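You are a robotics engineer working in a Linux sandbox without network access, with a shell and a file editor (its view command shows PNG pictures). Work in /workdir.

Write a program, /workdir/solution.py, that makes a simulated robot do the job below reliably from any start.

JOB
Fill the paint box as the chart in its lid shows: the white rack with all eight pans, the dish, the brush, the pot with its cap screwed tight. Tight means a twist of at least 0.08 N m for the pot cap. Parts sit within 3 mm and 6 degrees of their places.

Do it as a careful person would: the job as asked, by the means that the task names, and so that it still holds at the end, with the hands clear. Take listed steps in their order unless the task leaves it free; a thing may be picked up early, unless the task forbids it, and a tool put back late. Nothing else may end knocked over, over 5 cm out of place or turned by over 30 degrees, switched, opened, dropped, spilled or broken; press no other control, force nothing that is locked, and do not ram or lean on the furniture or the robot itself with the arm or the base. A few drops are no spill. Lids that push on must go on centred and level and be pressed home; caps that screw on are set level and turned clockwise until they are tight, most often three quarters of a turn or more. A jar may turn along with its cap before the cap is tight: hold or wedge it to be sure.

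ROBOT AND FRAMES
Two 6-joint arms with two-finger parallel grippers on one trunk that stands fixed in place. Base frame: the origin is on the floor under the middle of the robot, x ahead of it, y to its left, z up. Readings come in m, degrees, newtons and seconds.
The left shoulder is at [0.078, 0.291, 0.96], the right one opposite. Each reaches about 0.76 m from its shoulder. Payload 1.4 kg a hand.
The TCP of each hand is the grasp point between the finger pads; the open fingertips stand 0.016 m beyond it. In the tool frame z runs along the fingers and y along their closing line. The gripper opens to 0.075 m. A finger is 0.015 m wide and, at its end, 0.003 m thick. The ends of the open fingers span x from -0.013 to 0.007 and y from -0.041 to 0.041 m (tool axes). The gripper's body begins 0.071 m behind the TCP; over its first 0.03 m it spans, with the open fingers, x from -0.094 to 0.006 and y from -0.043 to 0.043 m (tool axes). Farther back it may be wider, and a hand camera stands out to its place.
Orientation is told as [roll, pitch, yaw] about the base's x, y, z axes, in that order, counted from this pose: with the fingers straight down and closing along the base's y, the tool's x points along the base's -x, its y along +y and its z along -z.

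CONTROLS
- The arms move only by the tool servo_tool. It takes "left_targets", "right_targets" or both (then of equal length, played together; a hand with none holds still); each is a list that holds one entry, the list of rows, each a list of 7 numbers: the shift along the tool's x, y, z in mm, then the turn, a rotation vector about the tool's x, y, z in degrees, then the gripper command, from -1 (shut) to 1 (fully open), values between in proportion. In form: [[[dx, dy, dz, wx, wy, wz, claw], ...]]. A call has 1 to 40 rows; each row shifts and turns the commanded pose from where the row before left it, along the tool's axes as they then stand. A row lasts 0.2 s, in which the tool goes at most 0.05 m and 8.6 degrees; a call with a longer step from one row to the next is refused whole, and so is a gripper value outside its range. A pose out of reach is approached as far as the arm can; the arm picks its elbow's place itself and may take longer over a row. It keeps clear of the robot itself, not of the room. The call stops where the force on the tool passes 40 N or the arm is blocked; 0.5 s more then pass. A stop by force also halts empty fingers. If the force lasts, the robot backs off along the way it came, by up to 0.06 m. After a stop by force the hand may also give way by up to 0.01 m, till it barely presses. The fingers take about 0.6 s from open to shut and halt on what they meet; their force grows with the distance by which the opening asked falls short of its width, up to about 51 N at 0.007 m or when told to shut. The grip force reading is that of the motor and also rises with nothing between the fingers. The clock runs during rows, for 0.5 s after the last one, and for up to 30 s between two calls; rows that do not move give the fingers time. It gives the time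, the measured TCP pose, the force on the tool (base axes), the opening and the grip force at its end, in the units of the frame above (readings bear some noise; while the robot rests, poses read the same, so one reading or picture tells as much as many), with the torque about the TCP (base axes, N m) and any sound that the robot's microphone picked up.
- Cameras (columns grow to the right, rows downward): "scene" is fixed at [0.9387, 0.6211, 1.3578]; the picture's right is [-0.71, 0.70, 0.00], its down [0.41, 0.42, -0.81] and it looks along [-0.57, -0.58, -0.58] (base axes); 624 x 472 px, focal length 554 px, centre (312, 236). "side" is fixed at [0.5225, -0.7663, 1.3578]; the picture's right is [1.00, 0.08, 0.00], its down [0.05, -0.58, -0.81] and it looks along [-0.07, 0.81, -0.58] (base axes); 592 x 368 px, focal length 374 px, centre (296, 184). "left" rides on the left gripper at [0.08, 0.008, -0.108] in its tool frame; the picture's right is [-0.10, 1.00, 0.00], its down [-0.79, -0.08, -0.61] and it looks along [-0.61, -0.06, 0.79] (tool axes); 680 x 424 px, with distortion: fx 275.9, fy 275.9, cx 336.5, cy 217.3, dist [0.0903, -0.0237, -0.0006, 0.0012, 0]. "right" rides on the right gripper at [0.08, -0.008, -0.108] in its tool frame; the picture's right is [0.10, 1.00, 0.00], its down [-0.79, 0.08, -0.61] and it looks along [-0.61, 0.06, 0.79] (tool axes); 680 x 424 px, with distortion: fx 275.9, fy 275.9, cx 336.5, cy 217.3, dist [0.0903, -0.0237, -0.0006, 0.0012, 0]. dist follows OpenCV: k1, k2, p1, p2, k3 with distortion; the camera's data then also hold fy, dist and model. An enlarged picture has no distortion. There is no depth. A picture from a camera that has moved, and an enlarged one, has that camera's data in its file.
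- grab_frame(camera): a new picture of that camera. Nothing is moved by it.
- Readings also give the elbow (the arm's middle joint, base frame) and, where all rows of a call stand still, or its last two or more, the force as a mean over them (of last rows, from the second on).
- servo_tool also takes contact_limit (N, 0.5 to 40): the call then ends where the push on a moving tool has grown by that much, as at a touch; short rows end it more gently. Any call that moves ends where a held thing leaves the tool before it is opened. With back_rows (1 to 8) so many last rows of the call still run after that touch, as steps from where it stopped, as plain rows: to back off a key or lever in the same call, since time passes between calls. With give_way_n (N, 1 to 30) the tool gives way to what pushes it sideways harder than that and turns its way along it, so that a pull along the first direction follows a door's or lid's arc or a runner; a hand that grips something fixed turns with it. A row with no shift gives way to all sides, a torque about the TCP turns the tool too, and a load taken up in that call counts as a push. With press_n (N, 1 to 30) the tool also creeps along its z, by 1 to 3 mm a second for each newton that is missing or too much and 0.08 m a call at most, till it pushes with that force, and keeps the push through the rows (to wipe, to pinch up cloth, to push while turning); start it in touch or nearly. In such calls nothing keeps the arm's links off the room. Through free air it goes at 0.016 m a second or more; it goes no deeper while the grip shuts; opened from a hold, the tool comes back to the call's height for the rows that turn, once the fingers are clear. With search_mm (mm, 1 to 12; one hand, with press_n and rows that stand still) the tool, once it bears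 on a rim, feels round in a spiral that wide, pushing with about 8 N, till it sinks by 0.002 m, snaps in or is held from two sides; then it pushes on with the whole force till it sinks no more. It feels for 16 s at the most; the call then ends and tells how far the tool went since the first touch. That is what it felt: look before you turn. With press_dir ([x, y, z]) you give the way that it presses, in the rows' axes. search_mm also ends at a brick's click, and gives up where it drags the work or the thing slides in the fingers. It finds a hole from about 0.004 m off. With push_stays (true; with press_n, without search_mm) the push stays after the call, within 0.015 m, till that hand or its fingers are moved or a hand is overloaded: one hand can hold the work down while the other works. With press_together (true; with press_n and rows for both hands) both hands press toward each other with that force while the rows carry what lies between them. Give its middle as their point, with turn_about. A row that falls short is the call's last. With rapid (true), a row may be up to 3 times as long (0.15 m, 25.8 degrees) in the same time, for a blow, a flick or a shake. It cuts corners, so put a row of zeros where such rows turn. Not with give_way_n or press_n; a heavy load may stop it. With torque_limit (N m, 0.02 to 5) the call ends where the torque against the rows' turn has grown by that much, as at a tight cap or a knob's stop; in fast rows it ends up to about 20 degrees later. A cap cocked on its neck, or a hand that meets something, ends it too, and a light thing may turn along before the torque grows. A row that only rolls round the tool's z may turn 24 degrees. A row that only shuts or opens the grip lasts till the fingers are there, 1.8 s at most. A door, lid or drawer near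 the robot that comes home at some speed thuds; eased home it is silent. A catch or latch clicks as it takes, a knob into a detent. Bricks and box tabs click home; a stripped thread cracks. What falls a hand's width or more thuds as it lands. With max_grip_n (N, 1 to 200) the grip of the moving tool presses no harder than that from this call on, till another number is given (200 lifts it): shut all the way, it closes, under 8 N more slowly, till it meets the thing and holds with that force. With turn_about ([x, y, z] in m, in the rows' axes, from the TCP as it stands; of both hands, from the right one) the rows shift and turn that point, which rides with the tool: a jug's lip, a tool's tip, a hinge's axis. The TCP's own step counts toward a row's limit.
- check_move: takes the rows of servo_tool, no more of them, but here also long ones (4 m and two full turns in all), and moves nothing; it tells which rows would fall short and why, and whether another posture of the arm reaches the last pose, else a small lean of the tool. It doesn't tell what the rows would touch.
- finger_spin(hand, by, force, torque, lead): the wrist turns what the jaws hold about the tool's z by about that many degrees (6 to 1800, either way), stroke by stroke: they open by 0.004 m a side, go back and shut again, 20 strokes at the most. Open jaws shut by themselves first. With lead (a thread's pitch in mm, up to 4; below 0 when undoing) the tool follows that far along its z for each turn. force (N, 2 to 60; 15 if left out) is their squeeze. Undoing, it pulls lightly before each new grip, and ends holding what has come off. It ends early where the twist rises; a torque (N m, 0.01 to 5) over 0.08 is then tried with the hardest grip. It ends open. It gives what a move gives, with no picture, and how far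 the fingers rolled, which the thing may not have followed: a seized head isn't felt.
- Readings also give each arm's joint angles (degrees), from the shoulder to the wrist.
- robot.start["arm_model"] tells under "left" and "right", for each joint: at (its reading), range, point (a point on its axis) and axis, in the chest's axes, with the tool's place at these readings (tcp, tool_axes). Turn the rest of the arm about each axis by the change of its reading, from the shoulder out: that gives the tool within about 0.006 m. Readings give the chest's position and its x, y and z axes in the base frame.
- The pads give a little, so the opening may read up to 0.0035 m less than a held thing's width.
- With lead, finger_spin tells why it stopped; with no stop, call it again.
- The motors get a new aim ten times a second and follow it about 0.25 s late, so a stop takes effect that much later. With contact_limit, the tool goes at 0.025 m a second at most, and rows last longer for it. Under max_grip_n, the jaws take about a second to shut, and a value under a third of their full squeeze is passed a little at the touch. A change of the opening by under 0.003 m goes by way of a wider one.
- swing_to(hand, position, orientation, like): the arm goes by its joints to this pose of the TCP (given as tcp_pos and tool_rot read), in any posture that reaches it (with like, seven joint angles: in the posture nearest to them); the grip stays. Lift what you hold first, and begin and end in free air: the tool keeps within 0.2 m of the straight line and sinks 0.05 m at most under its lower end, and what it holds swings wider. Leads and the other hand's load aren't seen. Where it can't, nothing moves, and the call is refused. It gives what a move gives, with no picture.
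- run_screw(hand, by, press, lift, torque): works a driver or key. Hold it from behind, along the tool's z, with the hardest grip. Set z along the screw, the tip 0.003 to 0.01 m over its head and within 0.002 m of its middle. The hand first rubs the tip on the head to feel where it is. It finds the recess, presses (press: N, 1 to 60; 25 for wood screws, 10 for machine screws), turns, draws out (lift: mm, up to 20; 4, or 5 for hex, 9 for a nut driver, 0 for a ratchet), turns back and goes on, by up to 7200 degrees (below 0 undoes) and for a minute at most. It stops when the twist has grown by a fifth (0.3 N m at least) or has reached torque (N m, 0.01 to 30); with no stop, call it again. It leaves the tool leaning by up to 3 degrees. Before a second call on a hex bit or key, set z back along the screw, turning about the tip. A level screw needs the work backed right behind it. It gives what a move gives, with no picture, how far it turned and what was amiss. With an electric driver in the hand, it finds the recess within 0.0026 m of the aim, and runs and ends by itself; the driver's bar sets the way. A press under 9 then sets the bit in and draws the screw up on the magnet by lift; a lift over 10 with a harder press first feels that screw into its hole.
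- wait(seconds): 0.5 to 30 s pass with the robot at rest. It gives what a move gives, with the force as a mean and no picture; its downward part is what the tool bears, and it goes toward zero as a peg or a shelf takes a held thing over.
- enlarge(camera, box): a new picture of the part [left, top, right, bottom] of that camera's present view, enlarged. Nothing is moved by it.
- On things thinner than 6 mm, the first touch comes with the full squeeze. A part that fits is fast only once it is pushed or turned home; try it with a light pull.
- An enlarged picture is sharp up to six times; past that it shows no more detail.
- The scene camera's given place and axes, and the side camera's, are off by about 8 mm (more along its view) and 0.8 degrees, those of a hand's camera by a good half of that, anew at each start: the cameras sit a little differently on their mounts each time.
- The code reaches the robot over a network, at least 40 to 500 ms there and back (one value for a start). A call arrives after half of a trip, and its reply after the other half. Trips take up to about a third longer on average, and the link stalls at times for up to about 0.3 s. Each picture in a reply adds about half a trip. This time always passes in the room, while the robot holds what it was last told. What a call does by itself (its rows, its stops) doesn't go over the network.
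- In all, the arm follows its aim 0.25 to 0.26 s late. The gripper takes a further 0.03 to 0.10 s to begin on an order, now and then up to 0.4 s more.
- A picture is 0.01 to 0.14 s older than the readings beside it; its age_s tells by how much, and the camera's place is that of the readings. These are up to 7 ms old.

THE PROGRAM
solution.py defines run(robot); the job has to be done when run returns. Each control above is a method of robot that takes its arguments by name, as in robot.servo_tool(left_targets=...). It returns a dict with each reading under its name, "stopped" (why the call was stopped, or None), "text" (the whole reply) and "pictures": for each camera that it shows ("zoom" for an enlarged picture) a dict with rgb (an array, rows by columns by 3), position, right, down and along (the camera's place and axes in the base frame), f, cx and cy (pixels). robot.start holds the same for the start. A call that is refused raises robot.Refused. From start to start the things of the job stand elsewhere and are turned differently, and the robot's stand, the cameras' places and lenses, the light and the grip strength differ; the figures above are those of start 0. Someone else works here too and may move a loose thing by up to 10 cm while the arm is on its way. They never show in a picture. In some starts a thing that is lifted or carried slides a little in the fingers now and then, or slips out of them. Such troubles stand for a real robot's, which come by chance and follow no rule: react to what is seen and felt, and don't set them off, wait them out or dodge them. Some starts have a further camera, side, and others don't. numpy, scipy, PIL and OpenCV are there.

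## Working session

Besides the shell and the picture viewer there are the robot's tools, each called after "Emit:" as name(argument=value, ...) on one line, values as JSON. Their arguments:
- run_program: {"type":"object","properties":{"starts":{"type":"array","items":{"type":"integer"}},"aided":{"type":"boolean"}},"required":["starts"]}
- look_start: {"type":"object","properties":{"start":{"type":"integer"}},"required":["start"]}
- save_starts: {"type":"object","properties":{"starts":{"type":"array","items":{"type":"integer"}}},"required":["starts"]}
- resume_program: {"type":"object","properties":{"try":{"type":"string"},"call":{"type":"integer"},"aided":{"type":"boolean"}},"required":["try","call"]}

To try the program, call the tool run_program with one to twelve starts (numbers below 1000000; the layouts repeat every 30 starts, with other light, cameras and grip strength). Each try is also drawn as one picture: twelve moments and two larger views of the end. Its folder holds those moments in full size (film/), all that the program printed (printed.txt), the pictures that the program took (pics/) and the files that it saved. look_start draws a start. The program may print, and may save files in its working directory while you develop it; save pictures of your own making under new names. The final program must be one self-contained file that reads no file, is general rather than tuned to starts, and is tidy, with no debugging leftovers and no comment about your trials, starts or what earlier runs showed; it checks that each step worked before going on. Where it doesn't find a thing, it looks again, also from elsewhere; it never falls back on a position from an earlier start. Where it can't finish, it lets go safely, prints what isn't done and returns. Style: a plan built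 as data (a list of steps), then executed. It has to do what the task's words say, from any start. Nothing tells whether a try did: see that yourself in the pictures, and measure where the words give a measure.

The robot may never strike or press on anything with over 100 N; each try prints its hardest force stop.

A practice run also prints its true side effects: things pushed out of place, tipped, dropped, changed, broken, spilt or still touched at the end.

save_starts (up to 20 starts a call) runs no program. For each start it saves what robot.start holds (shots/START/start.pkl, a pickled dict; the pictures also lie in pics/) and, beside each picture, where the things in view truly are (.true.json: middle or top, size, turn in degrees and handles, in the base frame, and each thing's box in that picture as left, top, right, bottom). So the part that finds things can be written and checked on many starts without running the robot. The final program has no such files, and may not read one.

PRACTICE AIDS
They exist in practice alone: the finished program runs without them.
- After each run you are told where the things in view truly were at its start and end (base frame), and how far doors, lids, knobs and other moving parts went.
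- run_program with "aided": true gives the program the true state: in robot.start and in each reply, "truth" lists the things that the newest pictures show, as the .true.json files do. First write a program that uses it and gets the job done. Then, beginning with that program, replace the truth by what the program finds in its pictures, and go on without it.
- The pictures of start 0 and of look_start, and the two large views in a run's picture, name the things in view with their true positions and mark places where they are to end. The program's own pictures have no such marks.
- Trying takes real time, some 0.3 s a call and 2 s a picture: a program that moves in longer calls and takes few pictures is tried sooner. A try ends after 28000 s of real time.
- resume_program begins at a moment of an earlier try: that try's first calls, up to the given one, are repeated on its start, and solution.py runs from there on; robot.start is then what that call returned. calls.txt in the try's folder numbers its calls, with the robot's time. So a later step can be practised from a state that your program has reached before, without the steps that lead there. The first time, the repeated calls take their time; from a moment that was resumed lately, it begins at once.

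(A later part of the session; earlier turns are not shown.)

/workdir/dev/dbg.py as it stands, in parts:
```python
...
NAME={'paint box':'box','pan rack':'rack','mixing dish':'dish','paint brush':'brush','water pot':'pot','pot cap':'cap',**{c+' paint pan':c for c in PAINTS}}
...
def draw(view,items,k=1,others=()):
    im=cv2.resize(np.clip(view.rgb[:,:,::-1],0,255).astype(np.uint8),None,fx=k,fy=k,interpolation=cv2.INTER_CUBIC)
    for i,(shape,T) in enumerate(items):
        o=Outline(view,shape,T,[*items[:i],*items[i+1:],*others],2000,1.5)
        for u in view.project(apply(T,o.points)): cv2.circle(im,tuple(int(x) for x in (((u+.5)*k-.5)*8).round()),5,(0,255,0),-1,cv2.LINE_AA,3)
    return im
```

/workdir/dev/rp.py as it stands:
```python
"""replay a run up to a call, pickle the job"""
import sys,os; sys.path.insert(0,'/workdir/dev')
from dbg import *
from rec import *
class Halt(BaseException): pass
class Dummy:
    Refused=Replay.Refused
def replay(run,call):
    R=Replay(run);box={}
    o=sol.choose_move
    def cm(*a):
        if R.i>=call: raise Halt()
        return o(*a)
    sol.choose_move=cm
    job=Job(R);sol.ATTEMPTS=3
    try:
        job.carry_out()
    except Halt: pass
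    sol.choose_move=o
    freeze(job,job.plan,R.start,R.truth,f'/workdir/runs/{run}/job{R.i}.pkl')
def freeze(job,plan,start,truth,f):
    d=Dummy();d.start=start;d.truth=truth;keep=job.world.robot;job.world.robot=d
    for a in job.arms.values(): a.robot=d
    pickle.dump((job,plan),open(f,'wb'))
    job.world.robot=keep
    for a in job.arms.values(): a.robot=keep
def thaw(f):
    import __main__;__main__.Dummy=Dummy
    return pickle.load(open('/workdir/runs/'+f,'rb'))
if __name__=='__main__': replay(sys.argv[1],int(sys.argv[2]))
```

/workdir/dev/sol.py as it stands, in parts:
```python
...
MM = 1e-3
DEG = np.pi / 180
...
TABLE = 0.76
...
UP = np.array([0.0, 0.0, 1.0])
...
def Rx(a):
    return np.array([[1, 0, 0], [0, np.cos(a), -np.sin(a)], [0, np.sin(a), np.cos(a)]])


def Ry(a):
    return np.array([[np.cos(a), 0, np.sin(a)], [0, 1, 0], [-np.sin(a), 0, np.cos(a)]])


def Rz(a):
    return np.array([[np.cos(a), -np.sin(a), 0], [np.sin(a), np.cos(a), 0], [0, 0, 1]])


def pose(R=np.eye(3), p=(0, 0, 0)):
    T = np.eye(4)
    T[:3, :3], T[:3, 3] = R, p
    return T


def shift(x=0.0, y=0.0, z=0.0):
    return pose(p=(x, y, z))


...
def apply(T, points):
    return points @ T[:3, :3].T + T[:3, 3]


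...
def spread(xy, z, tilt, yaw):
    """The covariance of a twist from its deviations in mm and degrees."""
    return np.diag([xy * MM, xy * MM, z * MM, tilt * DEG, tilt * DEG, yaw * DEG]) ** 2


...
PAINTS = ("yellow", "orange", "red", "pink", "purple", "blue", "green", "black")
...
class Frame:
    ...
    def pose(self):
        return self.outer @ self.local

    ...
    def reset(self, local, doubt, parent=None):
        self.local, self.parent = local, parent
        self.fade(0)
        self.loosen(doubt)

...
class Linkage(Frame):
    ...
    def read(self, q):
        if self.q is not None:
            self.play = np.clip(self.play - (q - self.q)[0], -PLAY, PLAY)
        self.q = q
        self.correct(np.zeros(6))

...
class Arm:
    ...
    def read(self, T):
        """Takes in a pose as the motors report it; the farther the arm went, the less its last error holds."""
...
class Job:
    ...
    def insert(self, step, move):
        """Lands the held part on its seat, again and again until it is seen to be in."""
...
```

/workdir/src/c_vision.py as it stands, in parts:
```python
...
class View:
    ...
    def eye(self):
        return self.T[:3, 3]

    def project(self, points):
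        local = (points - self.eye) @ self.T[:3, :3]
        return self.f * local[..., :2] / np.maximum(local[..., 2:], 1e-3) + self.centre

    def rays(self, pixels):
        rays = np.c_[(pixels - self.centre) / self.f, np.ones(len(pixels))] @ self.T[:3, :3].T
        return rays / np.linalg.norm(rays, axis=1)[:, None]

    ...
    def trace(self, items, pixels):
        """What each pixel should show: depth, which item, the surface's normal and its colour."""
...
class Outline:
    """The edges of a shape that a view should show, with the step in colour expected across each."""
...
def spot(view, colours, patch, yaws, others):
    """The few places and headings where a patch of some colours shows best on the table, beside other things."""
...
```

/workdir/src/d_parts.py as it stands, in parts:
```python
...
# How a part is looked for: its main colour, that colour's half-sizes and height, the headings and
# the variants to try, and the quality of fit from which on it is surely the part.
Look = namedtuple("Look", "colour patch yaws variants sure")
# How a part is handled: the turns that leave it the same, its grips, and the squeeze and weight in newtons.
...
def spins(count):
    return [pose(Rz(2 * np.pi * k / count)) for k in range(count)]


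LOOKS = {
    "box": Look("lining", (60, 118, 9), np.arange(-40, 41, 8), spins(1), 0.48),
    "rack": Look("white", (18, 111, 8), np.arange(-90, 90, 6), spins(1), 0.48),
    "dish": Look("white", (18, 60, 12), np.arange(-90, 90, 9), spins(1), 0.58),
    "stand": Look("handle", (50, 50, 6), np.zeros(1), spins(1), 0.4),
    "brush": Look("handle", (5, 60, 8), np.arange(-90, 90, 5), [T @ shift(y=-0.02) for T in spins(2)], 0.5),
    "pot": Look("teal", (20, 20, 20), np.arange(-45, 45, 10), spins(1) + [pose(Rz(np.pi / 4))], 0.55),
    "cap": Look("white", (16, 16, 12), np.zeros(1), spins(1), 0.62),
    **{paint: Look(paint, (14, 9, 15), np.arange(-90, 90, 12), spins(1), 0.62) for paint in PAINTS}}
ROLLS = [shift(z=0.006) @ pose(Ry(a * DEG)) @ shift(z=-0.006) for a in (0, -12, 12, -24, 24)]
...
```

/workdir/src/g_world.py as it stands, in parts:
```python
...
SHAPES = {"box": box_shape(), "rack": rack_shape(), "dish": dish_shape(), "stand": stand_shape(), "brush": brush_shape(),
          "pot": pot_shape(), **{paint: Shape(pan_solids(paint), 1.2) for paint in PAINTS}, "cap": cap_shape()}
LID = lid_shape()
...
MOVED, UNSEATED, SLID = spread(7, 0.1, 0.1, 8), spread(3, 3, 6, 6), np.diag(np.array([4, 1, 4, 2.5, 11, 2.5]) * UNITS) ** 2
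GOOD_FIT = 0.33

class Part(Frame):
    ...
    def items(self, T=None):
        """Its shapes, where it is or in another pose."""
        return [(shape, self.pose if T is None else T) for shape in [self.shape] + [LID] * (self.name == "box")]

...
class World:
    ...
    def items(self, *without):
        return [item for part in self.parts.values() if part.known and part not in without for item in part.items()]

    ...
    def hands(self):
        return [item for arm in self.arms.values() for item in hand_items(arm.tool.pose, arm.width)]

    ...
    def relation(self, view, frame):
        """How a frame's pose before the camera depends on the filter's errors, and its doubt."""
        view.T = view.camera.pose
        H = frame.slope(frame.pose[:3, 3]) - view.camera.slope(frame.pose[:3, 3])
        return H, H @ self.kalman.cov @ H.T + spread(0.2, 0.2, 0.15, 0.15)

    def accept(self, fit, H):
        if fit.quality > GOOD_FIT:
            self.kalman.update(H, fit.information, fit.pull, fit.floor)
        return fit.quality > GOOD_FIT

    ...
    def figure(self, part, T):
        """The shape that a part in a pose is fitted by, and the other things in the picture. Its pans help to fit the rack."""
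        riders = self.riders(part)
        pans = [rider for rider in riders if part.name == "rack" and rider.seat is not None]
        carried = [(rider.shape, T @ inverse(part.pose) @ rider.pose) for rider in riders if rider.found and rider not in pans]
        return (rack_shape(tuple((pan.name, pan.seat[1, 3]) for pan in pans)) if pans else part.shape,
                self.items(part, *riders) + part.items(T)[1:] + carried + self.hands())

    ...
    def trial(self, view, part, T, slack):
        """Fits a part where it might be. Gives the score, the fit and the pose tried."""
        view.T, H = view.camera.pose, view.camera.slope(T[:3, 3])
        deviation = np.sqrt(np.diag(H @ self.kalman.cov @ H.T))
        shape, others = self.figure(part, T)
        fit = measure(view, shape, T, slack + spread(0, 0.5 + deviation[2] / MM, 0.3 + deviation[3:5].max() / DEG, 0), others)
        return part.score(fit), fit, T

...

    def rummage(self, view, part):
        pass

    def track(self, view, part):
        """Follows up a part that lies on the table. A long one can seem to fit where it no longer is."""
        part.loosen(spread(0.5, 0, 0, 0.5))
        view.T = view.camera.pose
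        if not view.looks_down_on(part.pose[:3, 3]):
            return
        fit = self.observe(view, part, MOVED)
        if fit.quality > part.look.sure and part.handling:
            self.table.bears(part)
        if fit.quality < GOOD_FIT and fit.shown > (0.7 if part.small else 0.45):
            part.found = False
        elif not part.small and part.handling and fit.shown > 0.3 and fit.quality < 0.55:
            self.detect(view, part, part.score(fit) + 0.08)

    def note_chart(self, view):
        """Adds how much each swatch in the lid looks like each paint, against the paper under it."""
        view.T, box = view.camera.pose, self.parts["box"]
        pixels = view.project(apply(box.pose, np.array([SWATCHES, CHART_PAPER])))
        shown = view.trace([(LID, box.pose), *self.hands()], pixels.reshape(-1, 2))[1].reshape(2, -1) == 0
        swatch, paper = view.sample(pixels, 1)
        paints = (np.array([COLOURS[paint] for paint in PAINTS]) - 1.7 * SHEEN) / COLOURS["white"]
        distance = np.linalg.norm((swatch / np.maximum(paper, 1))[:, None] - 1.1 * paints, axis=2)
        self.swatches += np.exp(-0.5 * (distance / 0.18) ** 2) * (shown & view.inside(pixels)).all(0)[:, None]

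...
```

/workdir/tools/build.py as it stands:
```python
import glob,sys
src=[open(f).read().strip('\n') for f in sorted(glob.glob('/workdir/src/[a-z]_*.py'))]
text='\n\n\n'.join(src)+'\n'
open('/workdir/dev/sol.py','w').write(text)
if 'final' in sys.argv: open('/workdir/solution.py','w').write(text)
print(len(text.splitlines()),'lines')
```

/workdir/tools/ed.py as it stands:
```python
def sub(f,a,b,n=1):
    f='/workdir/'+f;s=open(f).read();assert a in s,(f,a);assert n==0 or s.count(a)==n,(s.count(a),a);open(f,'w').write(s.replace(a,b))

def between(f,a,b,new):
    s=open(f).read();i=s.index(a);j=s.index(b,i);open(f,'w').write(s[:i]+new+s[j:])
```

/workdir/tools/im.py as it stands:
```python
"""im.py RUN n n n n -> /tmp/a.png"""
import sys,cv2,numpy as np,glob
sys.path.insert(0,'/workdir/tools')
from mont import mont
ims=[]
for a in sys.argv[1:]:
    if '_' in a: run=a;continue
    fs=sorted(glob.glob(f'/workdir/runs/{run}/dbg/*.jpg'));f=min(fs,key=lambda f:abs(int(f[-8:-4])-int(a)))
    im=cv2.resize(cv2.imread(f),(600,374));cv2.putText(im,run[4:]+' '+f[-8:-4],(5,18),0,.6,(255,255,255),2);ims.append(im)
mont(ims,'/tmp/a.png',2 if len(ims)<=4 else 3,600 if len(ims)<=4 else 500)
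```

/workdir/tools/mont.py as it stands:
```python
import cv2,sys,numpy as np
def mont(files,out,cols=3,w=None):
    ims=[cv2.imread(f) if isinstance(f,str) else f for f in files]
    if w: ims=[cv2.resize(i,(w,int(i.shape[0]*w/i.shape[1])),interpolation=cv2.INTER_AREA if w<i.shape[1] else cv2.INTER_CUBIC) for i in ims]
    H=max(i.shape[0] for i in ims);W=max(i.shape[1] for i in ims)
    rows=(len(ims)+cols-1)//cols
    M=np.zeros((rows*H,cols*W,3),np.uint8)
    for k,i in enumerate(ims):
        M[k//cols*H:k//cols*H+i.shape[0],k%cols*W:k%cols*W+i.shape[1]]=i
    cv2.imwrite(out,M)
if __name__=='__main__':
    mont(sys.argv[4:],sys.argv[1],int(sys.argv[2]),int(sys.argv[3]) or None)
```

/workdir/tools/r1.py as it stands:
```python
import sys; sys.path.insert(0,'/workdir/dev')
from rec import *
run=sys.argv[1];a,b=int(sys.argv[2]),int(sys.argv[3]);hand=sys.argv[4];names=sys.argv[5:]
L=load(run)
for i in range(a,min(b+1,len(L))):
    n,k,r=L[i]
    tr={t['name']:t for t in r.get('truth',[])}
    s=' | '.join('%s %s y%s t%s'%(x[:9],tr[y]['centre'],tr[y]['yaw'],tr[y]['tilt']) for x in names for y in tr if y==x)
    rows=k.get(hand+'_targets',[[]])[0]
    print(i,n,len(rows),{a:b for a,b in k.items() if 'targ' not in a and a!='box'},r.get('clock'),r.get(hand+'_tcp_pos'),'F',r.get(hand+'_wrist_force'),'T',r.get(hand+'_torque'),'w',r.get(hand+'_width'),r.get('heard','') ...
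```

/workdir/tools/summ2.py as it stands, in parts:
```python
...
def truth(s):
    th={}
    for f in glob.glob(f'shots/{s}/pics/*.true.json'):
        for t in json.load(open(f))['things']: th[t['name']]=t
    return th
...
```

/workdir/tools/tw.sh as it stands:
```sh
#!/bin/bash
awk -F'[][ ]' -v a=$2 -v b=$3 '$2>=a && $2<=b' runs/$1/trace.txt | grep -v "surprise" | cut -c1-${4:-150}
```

```bash
cd /workdir; for r in 63 64 66 70; do echo == $r; grep "DROP\|TROUBLE\|rummage\|on seat\|UNSEAT\|squeeze\|BUG\|cpu" runs/022_start$r/trace.txt | grep -v "dev drop" | cut -c1-125 | head -42; done
```

```text
== 63
[65 132] DROP pink from [563. 229. 770.] to [0.568, 0.224, 0.772] 0
[69 137]    found on seat pink True
[82 162] DROP purple from [577. 190. 797.] to [0.577, 0.184, 0.772] 0
[142 273] DROP red from [558. 256. 770.] to [0.559, 0.249, 0.772] 0
[146 278]    found on seat red True
[157 307] DROP blue from [491. 274. 793.] to [0.583, 0.16, 0.772] 0
[161 311]    found on seat blue True
[171 334] DROP orange from [426. 114. 793.] to [0.553, 0.273, 0.772] 0
[175 338]    found on seat orange True
[192 372] DROP green from [583. 140. 771.] to [0.587, 0.138, 0.772] 0
[196 377]    found on seat green True
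[218 416] DROP yellow from [539. 306. 762.] to [0.544, 0.302, 0.772] 0
[280 530] DROP black from [447. 174. 793.] to [0.49, 0.165, 0.775] 90
[287 539]    rummage black no err [10.4 -1.2  0.4] z 0.775 tilt 90 tilt 0 z 0.768
[290 544]    rummage black no err [10.4 -1.2  0.4] z 0.775 tilt 90 tilt 0 z 0.768
[292 552]    rummage black no err [10.4 -1.2  0.4] z 0.775 tilt 90 tilt 0 z 0.768
[331 632]    rummage black no err [10.4 -1.2  0.4] z 0.775 tilt 90 tilt 0 z 0.768
[333 638]    rummage black no err [10.4 -1.2  0.4] z 0.775 tilt 90 tilt 0 z 0.768
[335 645]    rummage black no err [10.4 -1.2  0.4] z 0.775 tilt 90 tilt 0 z 0.768
[369 712] TROUBLE the black is not to be seen
[369 712] TROUBLE the black is not to be seen
[439 858] DROP brush from [501. -79. 807.] to [0.503, -0.088, 0.782] 19
[443 862]    found on seat brush True
[464 909] DROP pot from [524.  34. 766.] to [0.529, 0.029, 0.783] 2
[470 915]  UNSEATED pot q0.88 c1.00 s1.00  true [ 0.5 -0.6  3.9] yaw 89 tilt 14
[470 915]    found on seat pot False
[685 1292]    rummage black no err [10.4 -1.2  0.4] z 0.775 tilt 90 tilt 0 z 0.768
[687 1297]    rummage black no err [10.4 -1.2  0.4] z 0.775 tilt 90 tilt 0 z 0.768
[689 1304]    rummage black no err [10.4 -1.2  0.4] z 0.775 tilt 90 tilt 0 z 0.768
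[696 1320]    found on seat black True
[700 1331]  UNSEATED black q0.56 c0.89 s0.96  true [-96.1 318.7  -4.8] yaw 136 tilt 90
[716 1375] TROUBLE the black is not held
[718 1383]    rummage black no err [  98.2 -313.4   54.6] z 0.775 tilt 90 tilt 16 z 0.778
[720 1388]    rummage black no err [  97.9 -313.1   54.6] z 0.775 tilt 90 tilt 16 z 0.778
[722 1395]    rummage black no err [  98.1 -313.3   54.6] z 0.775 tilt 90 tilt 16 z 0.778
[748 1448] TROUBLE no way to bring the black to its place
[748 1448] TROUBLE no way to bring the black to its place
[755 1486] cpu 205
== 64
[29 70] DROP pink from [497. 324. 797.] to [0.489, 0.322, 0.772] 0
[33 74]    found on seat pink True
[45 102] DROP purple from [326. 369. 794.] to [0.352, 0.352, 0.768] 0
[92 189] DROP red from [498. 351. 771.] to [0.489, 0.35, 0.772] 0
[96 194]    found on seat red True
[108 226] DROP blue from [387. 324. 795.] to [0.414, 0.286, 0.768] 180
[113 231]    rummage blue no err [15.3 -5.6  7.1] z 0.768 tilt 180 tilt 0 z 0.768
[115 236]    rummage blue no err [15.3 -5.6  7.1] z 0.768 tilt 180 tilt 0 z 0.768
[117 243]    rummage blue no err [15.3 -5.6  7.1] z 0.768 tilt 180 tilt 0 z 0.768
[146 319]    rummage blue no err [15.3 -5.6  7.1] z 0.768 tilt 180 tilt 0 z 0.768
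[148 324]    rummage blue no err [15.3 -5.6  7.1] z 0.768 tilt 180 tilt 0 z 0.768
[150 332]    rummage blue no err [15.3 -5.6  7.1] z 0.768 tilt 180 tilt 0 z 0.768
[176 396] TROUBLE the blue is not to be seen
[194 438] DROP orange from [495. 374. 772.] to [0.49, 0.375, 0.772] 0
[198 442]    found on seat orange True
[215 483] DROP green from [495. 231. 770.] to [0.488, 0.232, 0.772] 0
[261 581] DROP yellow from [375. 384. 794.] to [0.439, 0.385, 0.768] 0
[301 651] DROP black from [342.  85. 794.] to [0.361, 0.216, 0.768] 0
[328 692] TROUBLE the blue is not to be seen
[367 772] DROP dish from [456. -17. 798.] to [0.452, -0.015, 0.776] 0
[371 776]    found on seat dish True
[380 801] DROP brush from [ 341. -194.  792.] to [0.466, -0.038, 0.79] 165
[386 812]    rummage brush no err [-52.7   3.8 -11.8] z 0.790 tilt 165 tilt 0 z 0.766
[388 817]    rummage brush no err [-52.7   3.8 -11.8] z 0.790 tilt 165 tilt 0 z 0.766
[390 825]    rummage brush no err [-52.7   3.8 -11.8] z 0.790 tilt 165 tilt 0 z 0.766
[417 892]    rummage brush no err [-52.7   3.8 -11.8] z 0.790 tilt 165 tilt 0 z 0.766
[419 897]    rummage brush no err [-52.7   3.8 -11.8] z 0.790 tilt 165 tilt 0 z 0.766
[421 905]    rummage brush no err [-52.7   3.8 -11.8] z 0.790 tilt 165 tilt 0 z 0.766
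[445 959] TROUBLE the brush is not to be seen
[445 959] TROUBLE the brush is not to be seen
[487 1055] DROP cap from [443.  99. 800.] to [0.439, 0.101, 0.801] 2
[503 1090]    rummage cap no err [-1.1 -8.4  0. ] z 0.792 tilt 0 tilt 0 z 0.766
[506 1096]    rummage cap no err [-1.1 -8.4  0. ] z 0.792 tilt 0 tilt 0 z 0.766
[509 1104]    rummage cap no err [-1.1 -8.4  0. ] z 0.792 tilt 0 tilt 0 z 0.766
[542 1183]    rummage cap no err [-26.5   8.7   0. ] z 0.792 tilt 0 tilt 0 z 0.766
[545 1189]    rummage cap no err [-26.5   8.7   0. ] z 0.792 tilt 0 tilt 0 z 0.766
[548 1197]    rummage cap no err [-26.5   8.7   0. ] z 0.792 tilt 0 tilt 0 z 0.766
[580 1277]    rummage cap no err [-26.5   8.7   0. ] z 0.792 tilt 0 tilt 0 z 0.766
[583 1283]    rummage cap no err [-26.5   8.7   0. ] z 0.792 tilt 0 tilt 0 z 0.766
[586 1290]    rummage cap no err [-26.5   8.7   0. ] z 0.792 tilt 0 tilt 0 z 0.766
[619 1370]    rummage cap no err [-26.5   8.7   0. ] z 0.792 tilt 0 tilt 0 z 0.766
[622 1375]    rummage cap no err [-26.5   8.7   0. ] z 0.792 tilt 0 tilt 0 z 0.766
== 66
[31 69] DROP pink from [510.  99. 794.] to [0.508, 0.103, 0.772] 0
[35 75]    found on seat pink True
[52 119] DROP purple from [511.  59. 792.] to [0.506, 0.062, 0.772] 0
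[135 282] DROP blue from [505.  34. 771.] to [0.503, 0.036, 0.772] 0
[139 287]    found on seat blue True
[149 313] DROP orange from [374.   1. 793.] to [0.425, 0.141, 0.768] 0
[191 404] DROP green from [506.   7. 798.] to [0.503, 0.008, 0.772] 0
[195 410]    found on seat green True
[208 447] DROP yellow from [438.  54. 794.] to [0.432, 0.082, 0.768] 0
[249 531] DROP black from [503. -21. 795.] to [0.503, -0.019, 0.772] 0
[253 537]    found on seat black True
[301 648] DROP dish from [ 430. -215.  773.] to [0.425, -0.215, 0.776] 0
[305 653]    found on seat dish True
[321 693] DROP brush from [ 387. -217.  787.] to [0.385, -0.215, 0.782] 45
[325 698]    found on seat brush True
[336 739] DROP pot from [ 634. -377.  794.] to [0.414, -0.099, 0.782] 0
[340 744]    found on seat pot True
[355 783] DROP cap from [ 416. -103.  830.] to [0.412, -0.102, 0.801] 4
[547 1112] cpu 116
== 70
[20 49] TROUBLE no way to bring the pink to its place
[20 49] TROUBLE no way to bring the pink to its place
[35 88] DROP purple from [627. 250. 791.] to [0.63, 0.253, 0.772] 0
[90 200] DROP red from [624. 321. 773.] to [0.628, 0.322, 0.772] 0
[94 206]    found on seat red True
[112 242] DROP blue from [622. 229. 771.] to [0.628, 0.232, 0.772] 0
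[116 247]    found on seat blue True
[131 279] DROP orange from [623. 347. 770.] to [0.63, 0.349, 0.772] 1
[178 378] DROP green from [463. 334. 791.] to [0.571, 0.224, 0.768] 0
[235 488] DROP black from [487.  35. 793.] to [0.62, 0.168, 0.778] 0
[243 497]    rummage black no err [ 6.3 13.6  5.4] z 0.778 tilt 0 tilt 0 z 0.768
[246 503]  UNSEATED black q0.90 c1.00 s1.00  true [ -7.  -10.    6.2] yaw -184 tilt 0
[246 503]    found on seat black False
[281 573] DROP pink from [560. 293. 791.] to [0.599, 0.301, 0.773] 28
[348 713] DROP dish from [598. -82. 772.] to [0.6, -0.083, 0.776] 0
[352 718]    found on seat dish True
[362 747] DROP brush from [ 477. -247.  791.] to [0.509, -0.165, 0.777] 21
[404 837] DROP pot from [487. -69. 792.] to [0.555, 0.046, 0.792] 0
[409 843]    rummage pot no err [ 5.3 -1.   0.2] z 0.792 tilt 0 tilt 0 z 0.774
[411 849]    rummage pot no err [ 5.3 -1.   0.2] z 0.792 tilt 0 tilt 0 z 0.774
[413 856]    rummage pot no err [ 5.3 -1.   0.2] z 0.792 tilt 0 tilt 0 z 0.774
[422 886]    rummage pot no err [13.5 14.3  3.9] z 0.792 tilt 0 tilt 0 z 0.774
[424 891]    rummage pot no err [13.6 14.4  3.9] z 0.792 tilt 0 tilt 0 z 0.774
[426 899]    rummage pot no err [13.5 14.3  3.9] z 0.792 tilt 0 tilt 0 z 0.774
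[435 927]    rummage pot no err [13.3 13.6 -6.8] z 0.792 tilt 0 tilt 0 z 0.774
[437 932]    rummage pot no err [13.4 13.7 -6.8] z 0.792 tilt 0 tilt 0 z 0.774
[439 940]    rummage pot no err [13.4 13.7 -6.8] z 0.792 tilt 0 tilt 0 z 0.774
[448 968]    rummage pot no err [13.3 13.5 -6.7] z 0.792 tilt 0 tilt 0 z 0.774
[450 973]    rummage pot no err [13.3 13.6 -6.7] z 0.792 tilt 0 tilt 0 z 0.774
[452 981]    rummage pot no err [13.3 13.5 -6.7] z 0.792 tilt 0 tilt 0 z 0.774
[461 1009]    rummage pot no err [13.3 13.1 -7.1] z 0.792 tilt 0 tilt 0 z 0.774
[463 1014]    rummage pot no err [13.3 13.2 -7.1] z 0.792 tilt 0 tilt 0 z 0.774
[465 1022]    rummage pot no err [13.3 13.2 -7.1] z 0.792 tilt 0 tilt 0 z 0.774
[474 1049]    rummage pot no err [13.3 13.4 -6.9] z 0.792 tilt 0 tilt 0 z 0.774
[476 1054]    rummage pot no err [13.3 13.4 -6.9] z 0.792 tilt 0 tilt 0 z 0.774
[478 1062]    rummage pot no err [13.2 13.3 -6.9] z 0.792 tilt 0 tilt 0 z 0.774
[487 1089]    rummage pot no err [13.1 13.2 -6.6] z 0.792 tilt 0 tilt 0 z 0.774
[489 1095]    rummage pot no err [13.1 13.2 -6.6] z 0.792 tilt 0 tilt 0 z 0.774
[491 1102]    rummage pot no err [13.1 13.2 -6.6] z 0.792 tilt 0 tilt 0 z 0.774
[500 1130]    rummage pot no err [13.1 13.  -6.8] z 0.792 tilt 0 tilt 0 z 0.774
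[502 1135]    rummage pot no err [13.2 13.  -6.8] z 0.792 tilt 0 tilt 0 z 0.774
[504 1143]    rummage pot no err [13.1 13.  -6.8] z 0.792 tilt 0 tilt 0 z 0.774
```

```bash
cd /workdir; tools/tw.sh 022_start64 445 503 170 | grep -v "settle\|glide"; python tools/r1.py 022_start64 486 500 left "pot cap" "water pot" | cut -c1-210;  tools/tw.sh 022_start70 404 437 140 | grep -v "settle\|glide"; python tools/im.py 022_start64 490 494 499 022_start63 696 022_start70 409 420
```

```text
[445 959] TROUBLE the brush is not to be seen
[445 959] TROUBLE the brush is not to be seen
[445 959] PICK pot left w 40 lean 8 cost 1.3 1.5  q [44. 45. 87. 45. 93. 33.]
[448 976]  approached True err [ 3.7 -1.9  0.1] z 0.774 tilt 0
[454 988]  held w 39.1 in hand [ 0.1  -0.01  0.57 -0.03 -0.03  0.02]
[457 990]   sight [-1.2  1.6 33.8  0.4  0.6  0.1] q [0.64, 0.57] true [-2.   2.  33.9] yaw 181 tilt 1
[460 996]   sight [-2.   0.   8.9  0.   0.7  0. ] q [0.7, 0.78] true [-3.   0.   8.9] yaw 181 tilt 0
[465 1005]   press moved [ 0.   0.  -0.   0.   0.  -0.1] F [2.0, -0.2, 7.7]
[466 1005]   sight [-0.  -0.1  0.1 -0.2 -1.6  0.1] q [0.7, 0.72] true [-1.   0.  -0.1] yaw 181 tilt 1
[469 1010]  SEAT pot q0.76 c1.00 s0.98 [-0.1 -0.  -0.   0.1 -0.1 -0. ] true [-1.   0.  -0.1] yaw 181 tilt 0
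[469 1010] PICK cap right w 37 lean 30 cost 2.4 4.1  q [ 8. 48. 86. 17. 85. -8.]
[472 1026]  approached True err [ 2.3 -2.3  0. ] z 0.766 tilt 0
[478 1036]  held w 35.4 in hand [-0.96 -0.   -0.56  0.2  -0.38  0.29]
[481 1045]   sight [ 0.9 -0.3 34.4  0.6  0.1 -0.6] q [0.86, 0.68] true [ 1.  -0.  33.8] yaw -81 tilt 0
[483 1048]   sight [ 0.5 -1.5  2.1 -0.2  0.5 -0.2] q [0.86, 0.8] true [ 1.  -1.   1.9] yaw -80 tilt 1
[487 1055] DROP cap from [443.  99. 800.] to [0.439, 0.101, 0.801] 2
[488 1055]  recover cap the right arm was stopped: dev drop
[489 1058]  set down at [420. 180.] -30
[495 1070]   press moved [-0.4 -0.6  0.6  0.3 -0.1 -0.2] F [2.7, 2.5, 5.9]
[499 1077] TROUBLE the right arm was stopped: dev drop
[499 1077]  ABOUT cap err [-1.1 -8.4  0. ] z 0.792 tilt 0
[503 1090]    rummage cap no err [-1.1 -8.4  0. ] z 0.792 tilt 0 tilt 0 z 0.766
486 servo_tool 0 {} 1052.8 [0.2381, 0.4105, 0.969] F [-0.2, -0.2, -0.5] T [0.01, 0.01, -0.02] w 0.0545  pot cap [0.44, 0.102, 0.801] y11.0 t4 | water pot [0.437, 0.1, 0.782] y91.0 t0
487 servo_tool 0 {} 1054.6 [0.2381, 0.4106, 0.969] F [-0.3, 0.1, -0.5] T [0.0, 0.04, 0.01] w 0.0545  pot cap [0.439, 0.101, 0.801] y14.0 t2 | water pot [0.438, 0.101, 0.783] y90.0 t2
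488 swing_to 0 {'hand': 'right', 'position': [0.44, 0.0908, 0.8218], 'orientation': [2.0, -30.9, 91.9]} 1055.4 [0.2382, 0.4106, 0.969] F [-0.2, -0.7, -0.2] T [0.02, 0.01, 0.0] w 0.0545  pot cap [0.439, 0.101, 0
489 servo_tool 0 {} 1058.0 [0.2382, 0.4106, 0.969] F [-0.3, -0.6, -0.1] T [0.03, 0.01, -0.02] w 0.0545  pot cap [0.437, 0.099, 0.833] y14.0 t3 | water pot [0.436, 0.099, 0.814] y90.0 t3
490 servo_tool 0 {} 1062.5 [0.2382, 0.4106, 0.969] F [-0.3, 0.2, 0.1] T [0.01, 0.01, -0.01] w 0.0545  pot cap [0.417, 0.185, 0.793] y-16.0 t2 | water pot [0.417, 0.185, 0.775] y60.0 t2
491 enlarge pot cap [0.417, 0.185, 0.793] y-16.0 t2 | water pot [0.417, 0.185, 0.775] y60.0 t2
492 servo_tool 0 {} 1065.1 [0.2382, 0.4106, 0.969] F [-1.3, 0.1, 0.3] T [0.01, -0.02, 0.0] w 0.0545  pot cap [0.427, 0.196, 0.792] y-17.0 t0 | water pot [0.427, 0.196, 0.774] y57.0 t0
493 servo_tool 0 {} 1067.8 [0.2382, 0.4106, 0.969] F [-0.3, 0.9, -0.7] T [0.01, 0.03, -0.02] w 0.0545  pot cap [0.429, 0.198, 0.792] y-17.0 t0 | water pot [0.429, 0.198, 0.774] y58.0 t0
494 servo_tool 0 {} 1069.2 [0.2382, 0.4106, 0.969] F [-0.1, -0.3, -1.4] T [-0.04, 0.0, 0.04] w 0.0545  pot cap [0.428, 0.197, 0.792] y-17.0 t0 | water pot [0.428, 0.197, 0.774] y58.0 t0
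495 servo_tool 0 {} 1070.4 [0.2382, 0.4106, 0.969] F [-0.1, -0.3, -0.4] T [0.04, 0.0, 0.02] w 0.0545  pot cap [0.428, 0.197, 0.793] y-17.0 t0 | water pot [0.428, 0.198, 0.774] y58.0 t0
496 servo_tool 0 {} 1072.8 [0.2383, 0.4106, 0.969] F [0.4, 0.3, -0.1] T [0.0, -0.01, -0.02] w 0.0545  pot cap [0.438, 0.212, 0.792] y-18.0 t0 | water pot [0.438, 0.212, 0.774] y61.0 t0
497 servo_tool 0 {} 1074.0 [0.2383, 0.4106, 0.969] F [-0.7, -0.7, -0.8] T [0.04, 0.02, -0.02] w 0.0545  pot cap [0.438, 0.212, 0.792] y-18.0 t0 | water pot [0.438, 0.212, 0.774] y61.0 t0
498 servo_tool 0 {} 1076.6 [0.2383, 0.4106, 0.969] F [-0.5, -0.7, 0.4] T [0.02, 0.01, 0.04] w 0.0545  pot cap [0.438, 0.212, 0.792] y-18.0 t0 | water pot [0.438, 0.212, 0.774] y61.0 t0
499 grab_frame pot cap [0.438, 0.212, 0.792] y-18.0 t0 | water pot [0.438, 0.212, 0.774] y61.0 t0
500 servo_tool 0 {} 1086.3 [0.2383, 0.4106, 0.9691] F [0.1, 0.2, 0.2] T [0.01, 0.01, 0.02] w 0.0545  pot cap [0.438, 0.212, 0.792] y-18.0 t0 | water pot [0.438, 0.212, 0.774] y61.0 t0
[404 837] DROP pot from [487. -69. 792.] to [0.555, 0.046, 0.792] 0
[405 838]  recover pot the left arm was stopped: dev drop
[407 839] TROUBLE the left arm was stopped: dev drop
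[407 839]  ABOUT pot err [ 5.3 -1.   0.2] z 0.792 tilt 0
[409 843]    rummage pot no err [ 5.3 -1.   0.2] z 0.792 tilt 0 tilt 0 z 0.774
[411 849]    rummage pot no err [ 5.3 -1.   0.2] z 0.792 tilt 0 tilt 0 z 0.774
[413 856]    rummage pot no err [ 5.3 -1.   0.2] z 0.792 tilt 0 tilt 0 z 0.774
[417 869]    found pot [568.  60.] err [13.4 14.3  3.9] z 0.792 tilt 0
[417 869] PICK pot left w 40 lean 36 cost 3.2 3.5  q [ 30.  55.  71.  23. 110.  30.]
[420 881]    poor pot 0.07 0.90
[420 881]    LOST pot q0.07 c0.99 s0.90 err [13.5 14.3  3.9] z 0.792 tilt 0
[420 881]  approached False err [13.5 14.3  3.9] z 0.792 tilt 0
[420 881]  ABOUT pot err [13.5 14.3  3.9] z 0.792 tilt 0
[422 886]    rummage pot no err [13.5 14.3  3.9] z 0.792 tilt 0 tilt 0 z 0.774
[424 891]    rummage pot no err [13.6 14.4  3.9] z 0.792 tilt 0 tilt 0 z 0.774
[426 899]    rummage pot no err [13.5 14.3  3.9] z 0.792 tilt 0 tilt 0 z 0.774
[430 912]    found pot [568.  60.] err [13.2 13.6 -6.8] z 0.792 tilt 0
[430 912] PICK pot left w 29 lean 30 cost 3.6 4.0  q [25. 55. 67. 28. 85. -9.]
[433 924]    poor pot 0.17 0.95
[433 924]    LOST pot q0.17 c0.54 s0.95 err [13.4 13.6 -6.8] z 0.792 tilt 0
[433 924]  approached False err [13.4 13.6 -6.8] z 0.792 tilt 0
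[433 924]  ABOUT pot err [13.4 13.6 -6.8] z 0.792 tilt 0
[435 927]    rummage pot no err [13.3 13.6 -6.8] z 0.792 tilt 0 tilt 0 z 0.774
[437 932]    rummage pot no err [13.4 13.7 -6.8] z 0.792 tilt 0 tilt 0 z 0.774
```

View /tmp/a.png

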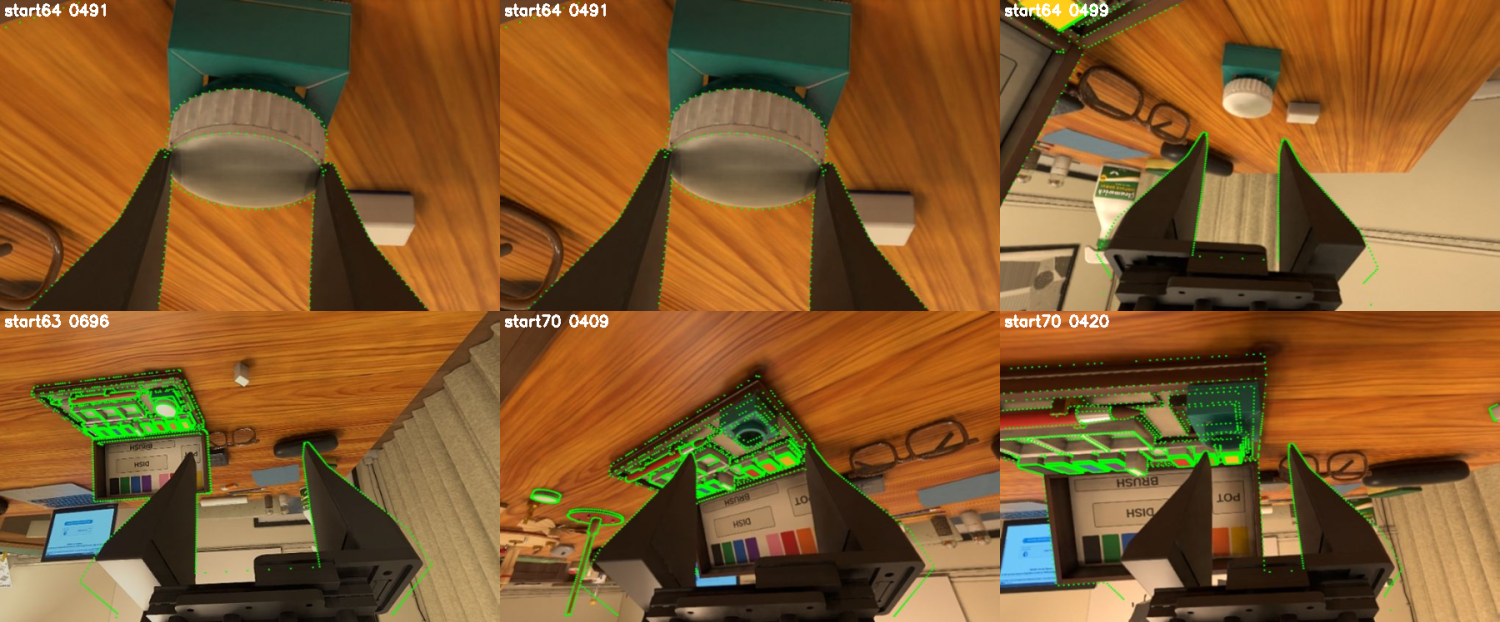

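```bash
cd /workdir && cat > /tmp/e.py <<'EOF'
import sys; sys.path.insert(0,'tools')
from ed import *
f='src/c_vision.py'
s=open(f).read()+'''

def ways_of_lying(view, shape, point, faces, others):
    """The poses that fit best of those in which a shape lies on one of some faces near a point, at whatever height."""
    reach = 0.3 * shape.radius + 0.009
    grid = np.array([(x, y, 0) for x in np.linspace(-reach, reach, 13) for y in np.linspace(-reach, reach, 13)])
    pixels = view.project(point + grid)
    ground = np.percentile(np.maximum(view.eye[2] + view.trace(others, pixels)[0] * view.rays(pixels)[:, 2], TABLE), 75)
    blur, ray, ways = max(1, 0.09 * reach * view.f / np.linalg.norm(point - view.eye)), point - view.eye, []
    for face, yaw in itertools.product(faces, np.arange(0, 2 * np.pi, min(15 * DEG, 0.008 / shape.radius))):
        height = min(ground, TABLE + 0.025) + np.abs(face[2]) @ (shape.high - shape.middle)
        T = pose(Rz(yaw) @ face, view.eye + ray * (height - view.eye[2]) / ray[2]) @ shift(*-shape.middle)
        outline = Outline(view, shape, T, [], 400, 2.5)
        if len(outline.points) > 12:
            poses = np.array([shift(*step) @ T for step in grid])
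            scores = outline.scores(poses, blur)
            ways.append((scores.max(), poses[scores.argmax()]))
    return sorted(ways, key=lambda way: -way[0])[:8]
'''
open(f,'w').write(s)
f='src/d_parts.py'
sub(f,'''# the variants to try, and the quality of fit from which on it is surely the part.
Look = namedtuple("Look", "colour patch yaws variants sure")''','''# the variants to try, the quality of fit from which on it is surely the part, and the faces that it may fall on.
FACES = [np.eye(3), Ry(np.pi / 2), Ry(np.pi), Rx(np.pi / 2)]
Look = namedtuple("Look", "colour patch yaws variants sure faces", defaults=(FACES[:1],))''')
sub(f,"spins(1), 0.48),\n    \"dish\"","spins(1), 0.48, FACES[:2]),\n    \"dish\"")
sub(f,"spins(1), 0.58)","spins(1), 0.58, FACES[:3])")
sub(f,"[pose(Rz(np.pi / 4))], 0.55)","[pose(Rz(np.pi / 4))], 0.55, FACES[:3])")
sub(f,"spins(1), 0.62) for paint","spins(1), 0.62, FACES) for paint")
f='src/g_world.py'
between(f,"    def rummage(self, view, part):","    def track(",'''    def rummage(self, view, part):
        """Looks for a part near where it was last, however it lies and whatever it lies on."""
        view.T, last = view.camera.pose, apply(part.pose, part.shape.middle)
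        shape, others = self.figure(part, part.pose)
        points, ways = [last], []
        for colour in {part.look.colour, "white" if part.name in PAINTS else part.look.colour}:
            alike = [item for item in others if item[0] is LID or colour == "white" and item[0] is not SHAPES["box"]]
            for T in spot(view, [colour], part.look.patch, part.look.yaws * DEG, alike + self.hands()):
                point = T[:3, 3] + part.look.patch[2] * MM * UP
                if np.linalg.norm(point - last) < 0.13 and np.linalg.norm(np.array(points) - point, axis=1).min() > 0.007:
                    points.append(point)
        for point in points:
            ways += ways_of_lying(view, shape, point, part.look.faces, others)
        trials = [self.trial(view, part, T, TUMBLED) for _, T in sorted(ways, key=lambda way: -way[0])[:12]]
        trials = sorted(trials, key=lambda entry: -entry[0])[:4]
        self.dbg=[(round(s,2),round(f.quality,2)) for s,f,_ in trials],len(points)
        if not trials or trials[0][0] < 0.6 * part.look.sure:
            return
        view = self.view(view.name, apply(trials[0][1].pose, shape.middle + 2 * (part.skin - shape.middle)))
        score, fit, T = max((self.trial(view, part, fit.pose, TUMBLED / 4) for score, fit, _ in trials if score), key=lambda entry: entry[0])
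        self.dbg+=(round(score,2),fit)
        if score > part.look.sure:
            part.reset(T, TUMBLED)
            part.found, part.seat = self.accept(fit, self.relation(view, part)[0]), None

''')
sub(f,"GOOD_FIT = 0.33","TUMBLED = spread(5, 8, 12, 8)\nGOOD_FIT = 0.33")
EOF
python /tmp/e.py && python tools/build.py && cat > tools/u1.py <<'EOF'
"""rummage on saved cases"""
import sys,glob,time,os; sys.path.insert(0,'/workdir/dev')
from rp import *
INV={b:a for a,b in NAME.items()}
ims=[]
for f in sys.argv[1:]:
    job,plan=thaw(f);w=job.world;view,part=job.case;part.look=LOOKS[part.name]
    for p in w.parts.values(): p.shape=SHAPES[p.name]
    w.view=lambda *a:view
    t0=time.time();w.dbg=None;w.rummage(view,part);t=w.robot.truth[INV[part.name]];d=w.dbg
    T=d[3].pose if len(d)>2 else part.pose
    print(f[4:],part.name,part.found,d[:3],'c%.2f'%d[3].colours if len(d)>2 else '','err',((apply(T,part.shape.middle)-t['centre'])*1e3).round(),'tilt %.0f/%d'%(np.arccos(np.clip(T[2,2],-1,1))/DEG,t['tilt']),'%.0fs'%(time.time()-t0),flush=True)
    im=draw(view,[(part.shape,T)],3);u=(view.project(np.array(t['centre']))*3).astype(int);im=np.pad(im,((200,200),(200,200),(0,0)));ims.append(im[max(0,u[1]):max(0,u[1])+400,max(0,u[0]):max(0,u[0])+400])
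mont([cv2.resize(i,(250,250)) for i in ims if i.size],'/tmp/a.png',6,250)
EOF
cd runs; python ../tools/u1.py 022_start63/case02{87,90,92}.pkl 022_start63/case068{5,7}.pkl 022_start64/case011{3,5,7}.pkl 022_start64/case03{86,88,90}.pkl 022_start64/case050{3,6}.pkl 022_start70/case0243.pkl 022_start70/case04{09,11,13}.pkl 022_start63/case0718.pkl
```

```text
2163 lines
start63/case0287.pkl black True ([(np.float64(0.88), np.float64(0.88)), (np.float64(0.88), np.float64(0.88)), (np.float64(0.88), np.float64(0.88)), (np.float64(0.88), np.float64(0.88))], 3, np.float64(0.88)) c1.00 err [-1.  4. -4.] tilt 89/90 3s
start63/case0290.pkl black True ([(np.float64(0.87), np.float64(0.87)), (np.float64(0.87), np.float64(0.87)), (np.float64(0.86), np.float64(0.86)), (np.float64(0.86), np.float64(0.86))], 2, np.float64(0.86)) c1.00 err [-4.  5.  0.] tilt 90/90 3s
start63/case0292.pkl black True ([(np.float64(0.69), np.float64(0.69)), (np.float64(0.69), np.float64(0.69)), (np.float64(0.67), np.float64(0.67)), (np.float64(0.63), np.float64(0.63))], 2, np.float64(0.69)) c1.00 err [-3.  1. -6.] tilt 90/90 2s
start63/case0685.pkl black True ([(np.float64(0.9), np.float64(0.9)), (np.float64(0.9), np.float64(0.9)), (np.float64(0.9), np.float64(0.9)), (np.float64(0.9), np.float64(0.9))], 2, np.float64(0.9)) c1.00 err [-1.  4. -4.] tilt 90/90 2s
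start63/case0687.pkl black True ([(np.float64(0.87), np.float64(0.87)), (np.float64(0.86), np.float64(0.86)), (np.float64(0.86), np.float64(0.86)), (np.float64(0.86), np.float64(0.86))], 2, np.float64(0.86)) c1.00 err [-4.  5.  1.] tilt 90/90 3s
start64/case0113.pkl blue True ([(np.float64(0.91), np.float64(0.91)), (np.float64(0.91), np.float64(0.91)), (np.float64(0.91), np.float64(0.91)), (np.float64(0.91), np.float64(0.91))], 2, np.float64(0.91)) c1.00 err [8. 2. 1.] tilt 173/180 3s
start64/case0115.pkl blue True ([(np.float64(0.96), np.float64(0.96)), (np.float64(0.96), np.float64(0.96)), (np.float64(0.96), np.float64(0.96)), (np.float64(0.96), np.float64(0.96))], 2, np.float64(0.96)) c1.00 err [10.  2. -2.] tilt 179/180 2s
start64/case0117.pkl blue True ([(np.float64(0.82), np.float64(0.82)), (np.float64(0.82), np.float64(0.82)), (np.float64(0.8), np.float64(0.8)), (np.float64(0.8), np.float64(0.8))], 2, np.float64(0.84)) c1.00 err [ 20.  -9. -15.] tilt 153/180 2s
start64/case0386.pkl brush True ([(np.float64(0.91), np.float64(0.91)), (np.float64(0.88), np.float64(0.88)), (np.float64(0.88), np.float64(0.88)), (np.float64(0.87), np.float64(0.87))], 4, np.float64(0.9)) c1.00 err [ 7. -1. -3.] tilt 1/165 3s
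start64/case0388.pkl brush True ([(np.float64(0.92), np.float64(0.92)), (np.float64(0.91), np.float64(0.91)), (np.float64(0.9), np.float64(0.9)), (np.float64(0.79), np.float64(0.79))], 4, np.float64(0.92)) c1.00 err [ 6. -1. -2.] tilt 1/165 3s
start64/case0390.pkl brush True ([(np.float64(0.91), np.float64(0.91)), (np.float64(0.9), np.float64(0.9)), (np.float64(0.9), np.float64(0.9)), (np.float64(0.88), np.float64(0.88))], 4, np.float64(0.91)) c1.00 err [ 5. -2. -1.] tilt 1/165 3s
start64/case0503.pkl cap True ([(np.float64(0.76), np.float64(0.76)), (np.float64(0.76), np.float64(0.76)), (np.float64(0.76), np.float64(0.76)), (np.float64(0.76), np.float64(0.76))], 2, np.float64(0.76)) c1.00 err [ 6. -2. -1.] tilt 1/0 1s
start64/case0506.pkl cap False ([(np.float64(0.63), np.float64(0.63)), (np.float64(0.63), np.float64(0.63)), (np.float64(0.63), np.float64(0.63)), (np.float64(0.63), np.float64(0.63))], 3, np.float64(0.61)) c1.00 err [-12.  80. -35.] tilt 25/0 1s
start70/case0243.pkl black True ([(np.float64(0.84), np.float64(0.84)), (np.float64(0.84), np.float64(0.84)), (np.float64(0.84), np.float64(0.84)), (np.float64(0.84), np.float64(0.84))], 2, np.float64(0.83)) c1.00 err [-8.  3.  6.] tilt 5/0 2s
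start70/case0409.pkl pot True ([(np.float64(0.77), np.float64(0.77)), (np.float64(0.77), np.float64(0.77)), (np.float64(0.77), np.float64(0.77)), (np.float64(0.75), np.float64(0.77))], 4, np.float64(0.77)) c1.00 err [-1.  1.  0.] tilt 0/0 4s
start70/case0411.pkl pot True ([(np.float64(0.89), np.float64(0.89)), (np.float64(0.89), np.float64(0.89)), (np.float64(0.89), np.float64(0.89)), (np.float64(0.89), np.float64(0.89))], 3, np.float64(0.85)) c1.00 err [-2.  1. -7.] tilt 179/0 4s
start70/case0413.pkl pot True ([(np.float64(0.73), np.float64(0.73)), (np.float64(0.7), np.float64(0.7)), (np.float64(0.69), np.float64(0.69)), (np.float64(0.68), np.float64(0.69))], 4, np.float64(0.72)) c1.00 err [-1.  1. -0.] tilt 0/0 4s
start63/case0718.pkl black True ([(np.float64(0.85), np.float64(0.85)), (np.float64(0.81), np.float64(0.82)), (np.float64(0.7), np.float64(0.7)), (np.float64(0.7), np.float64(0.7))], 3, np.float64(0.86)) c1.00 err [  89. -312.    6.] tilt 159/90 3s
```

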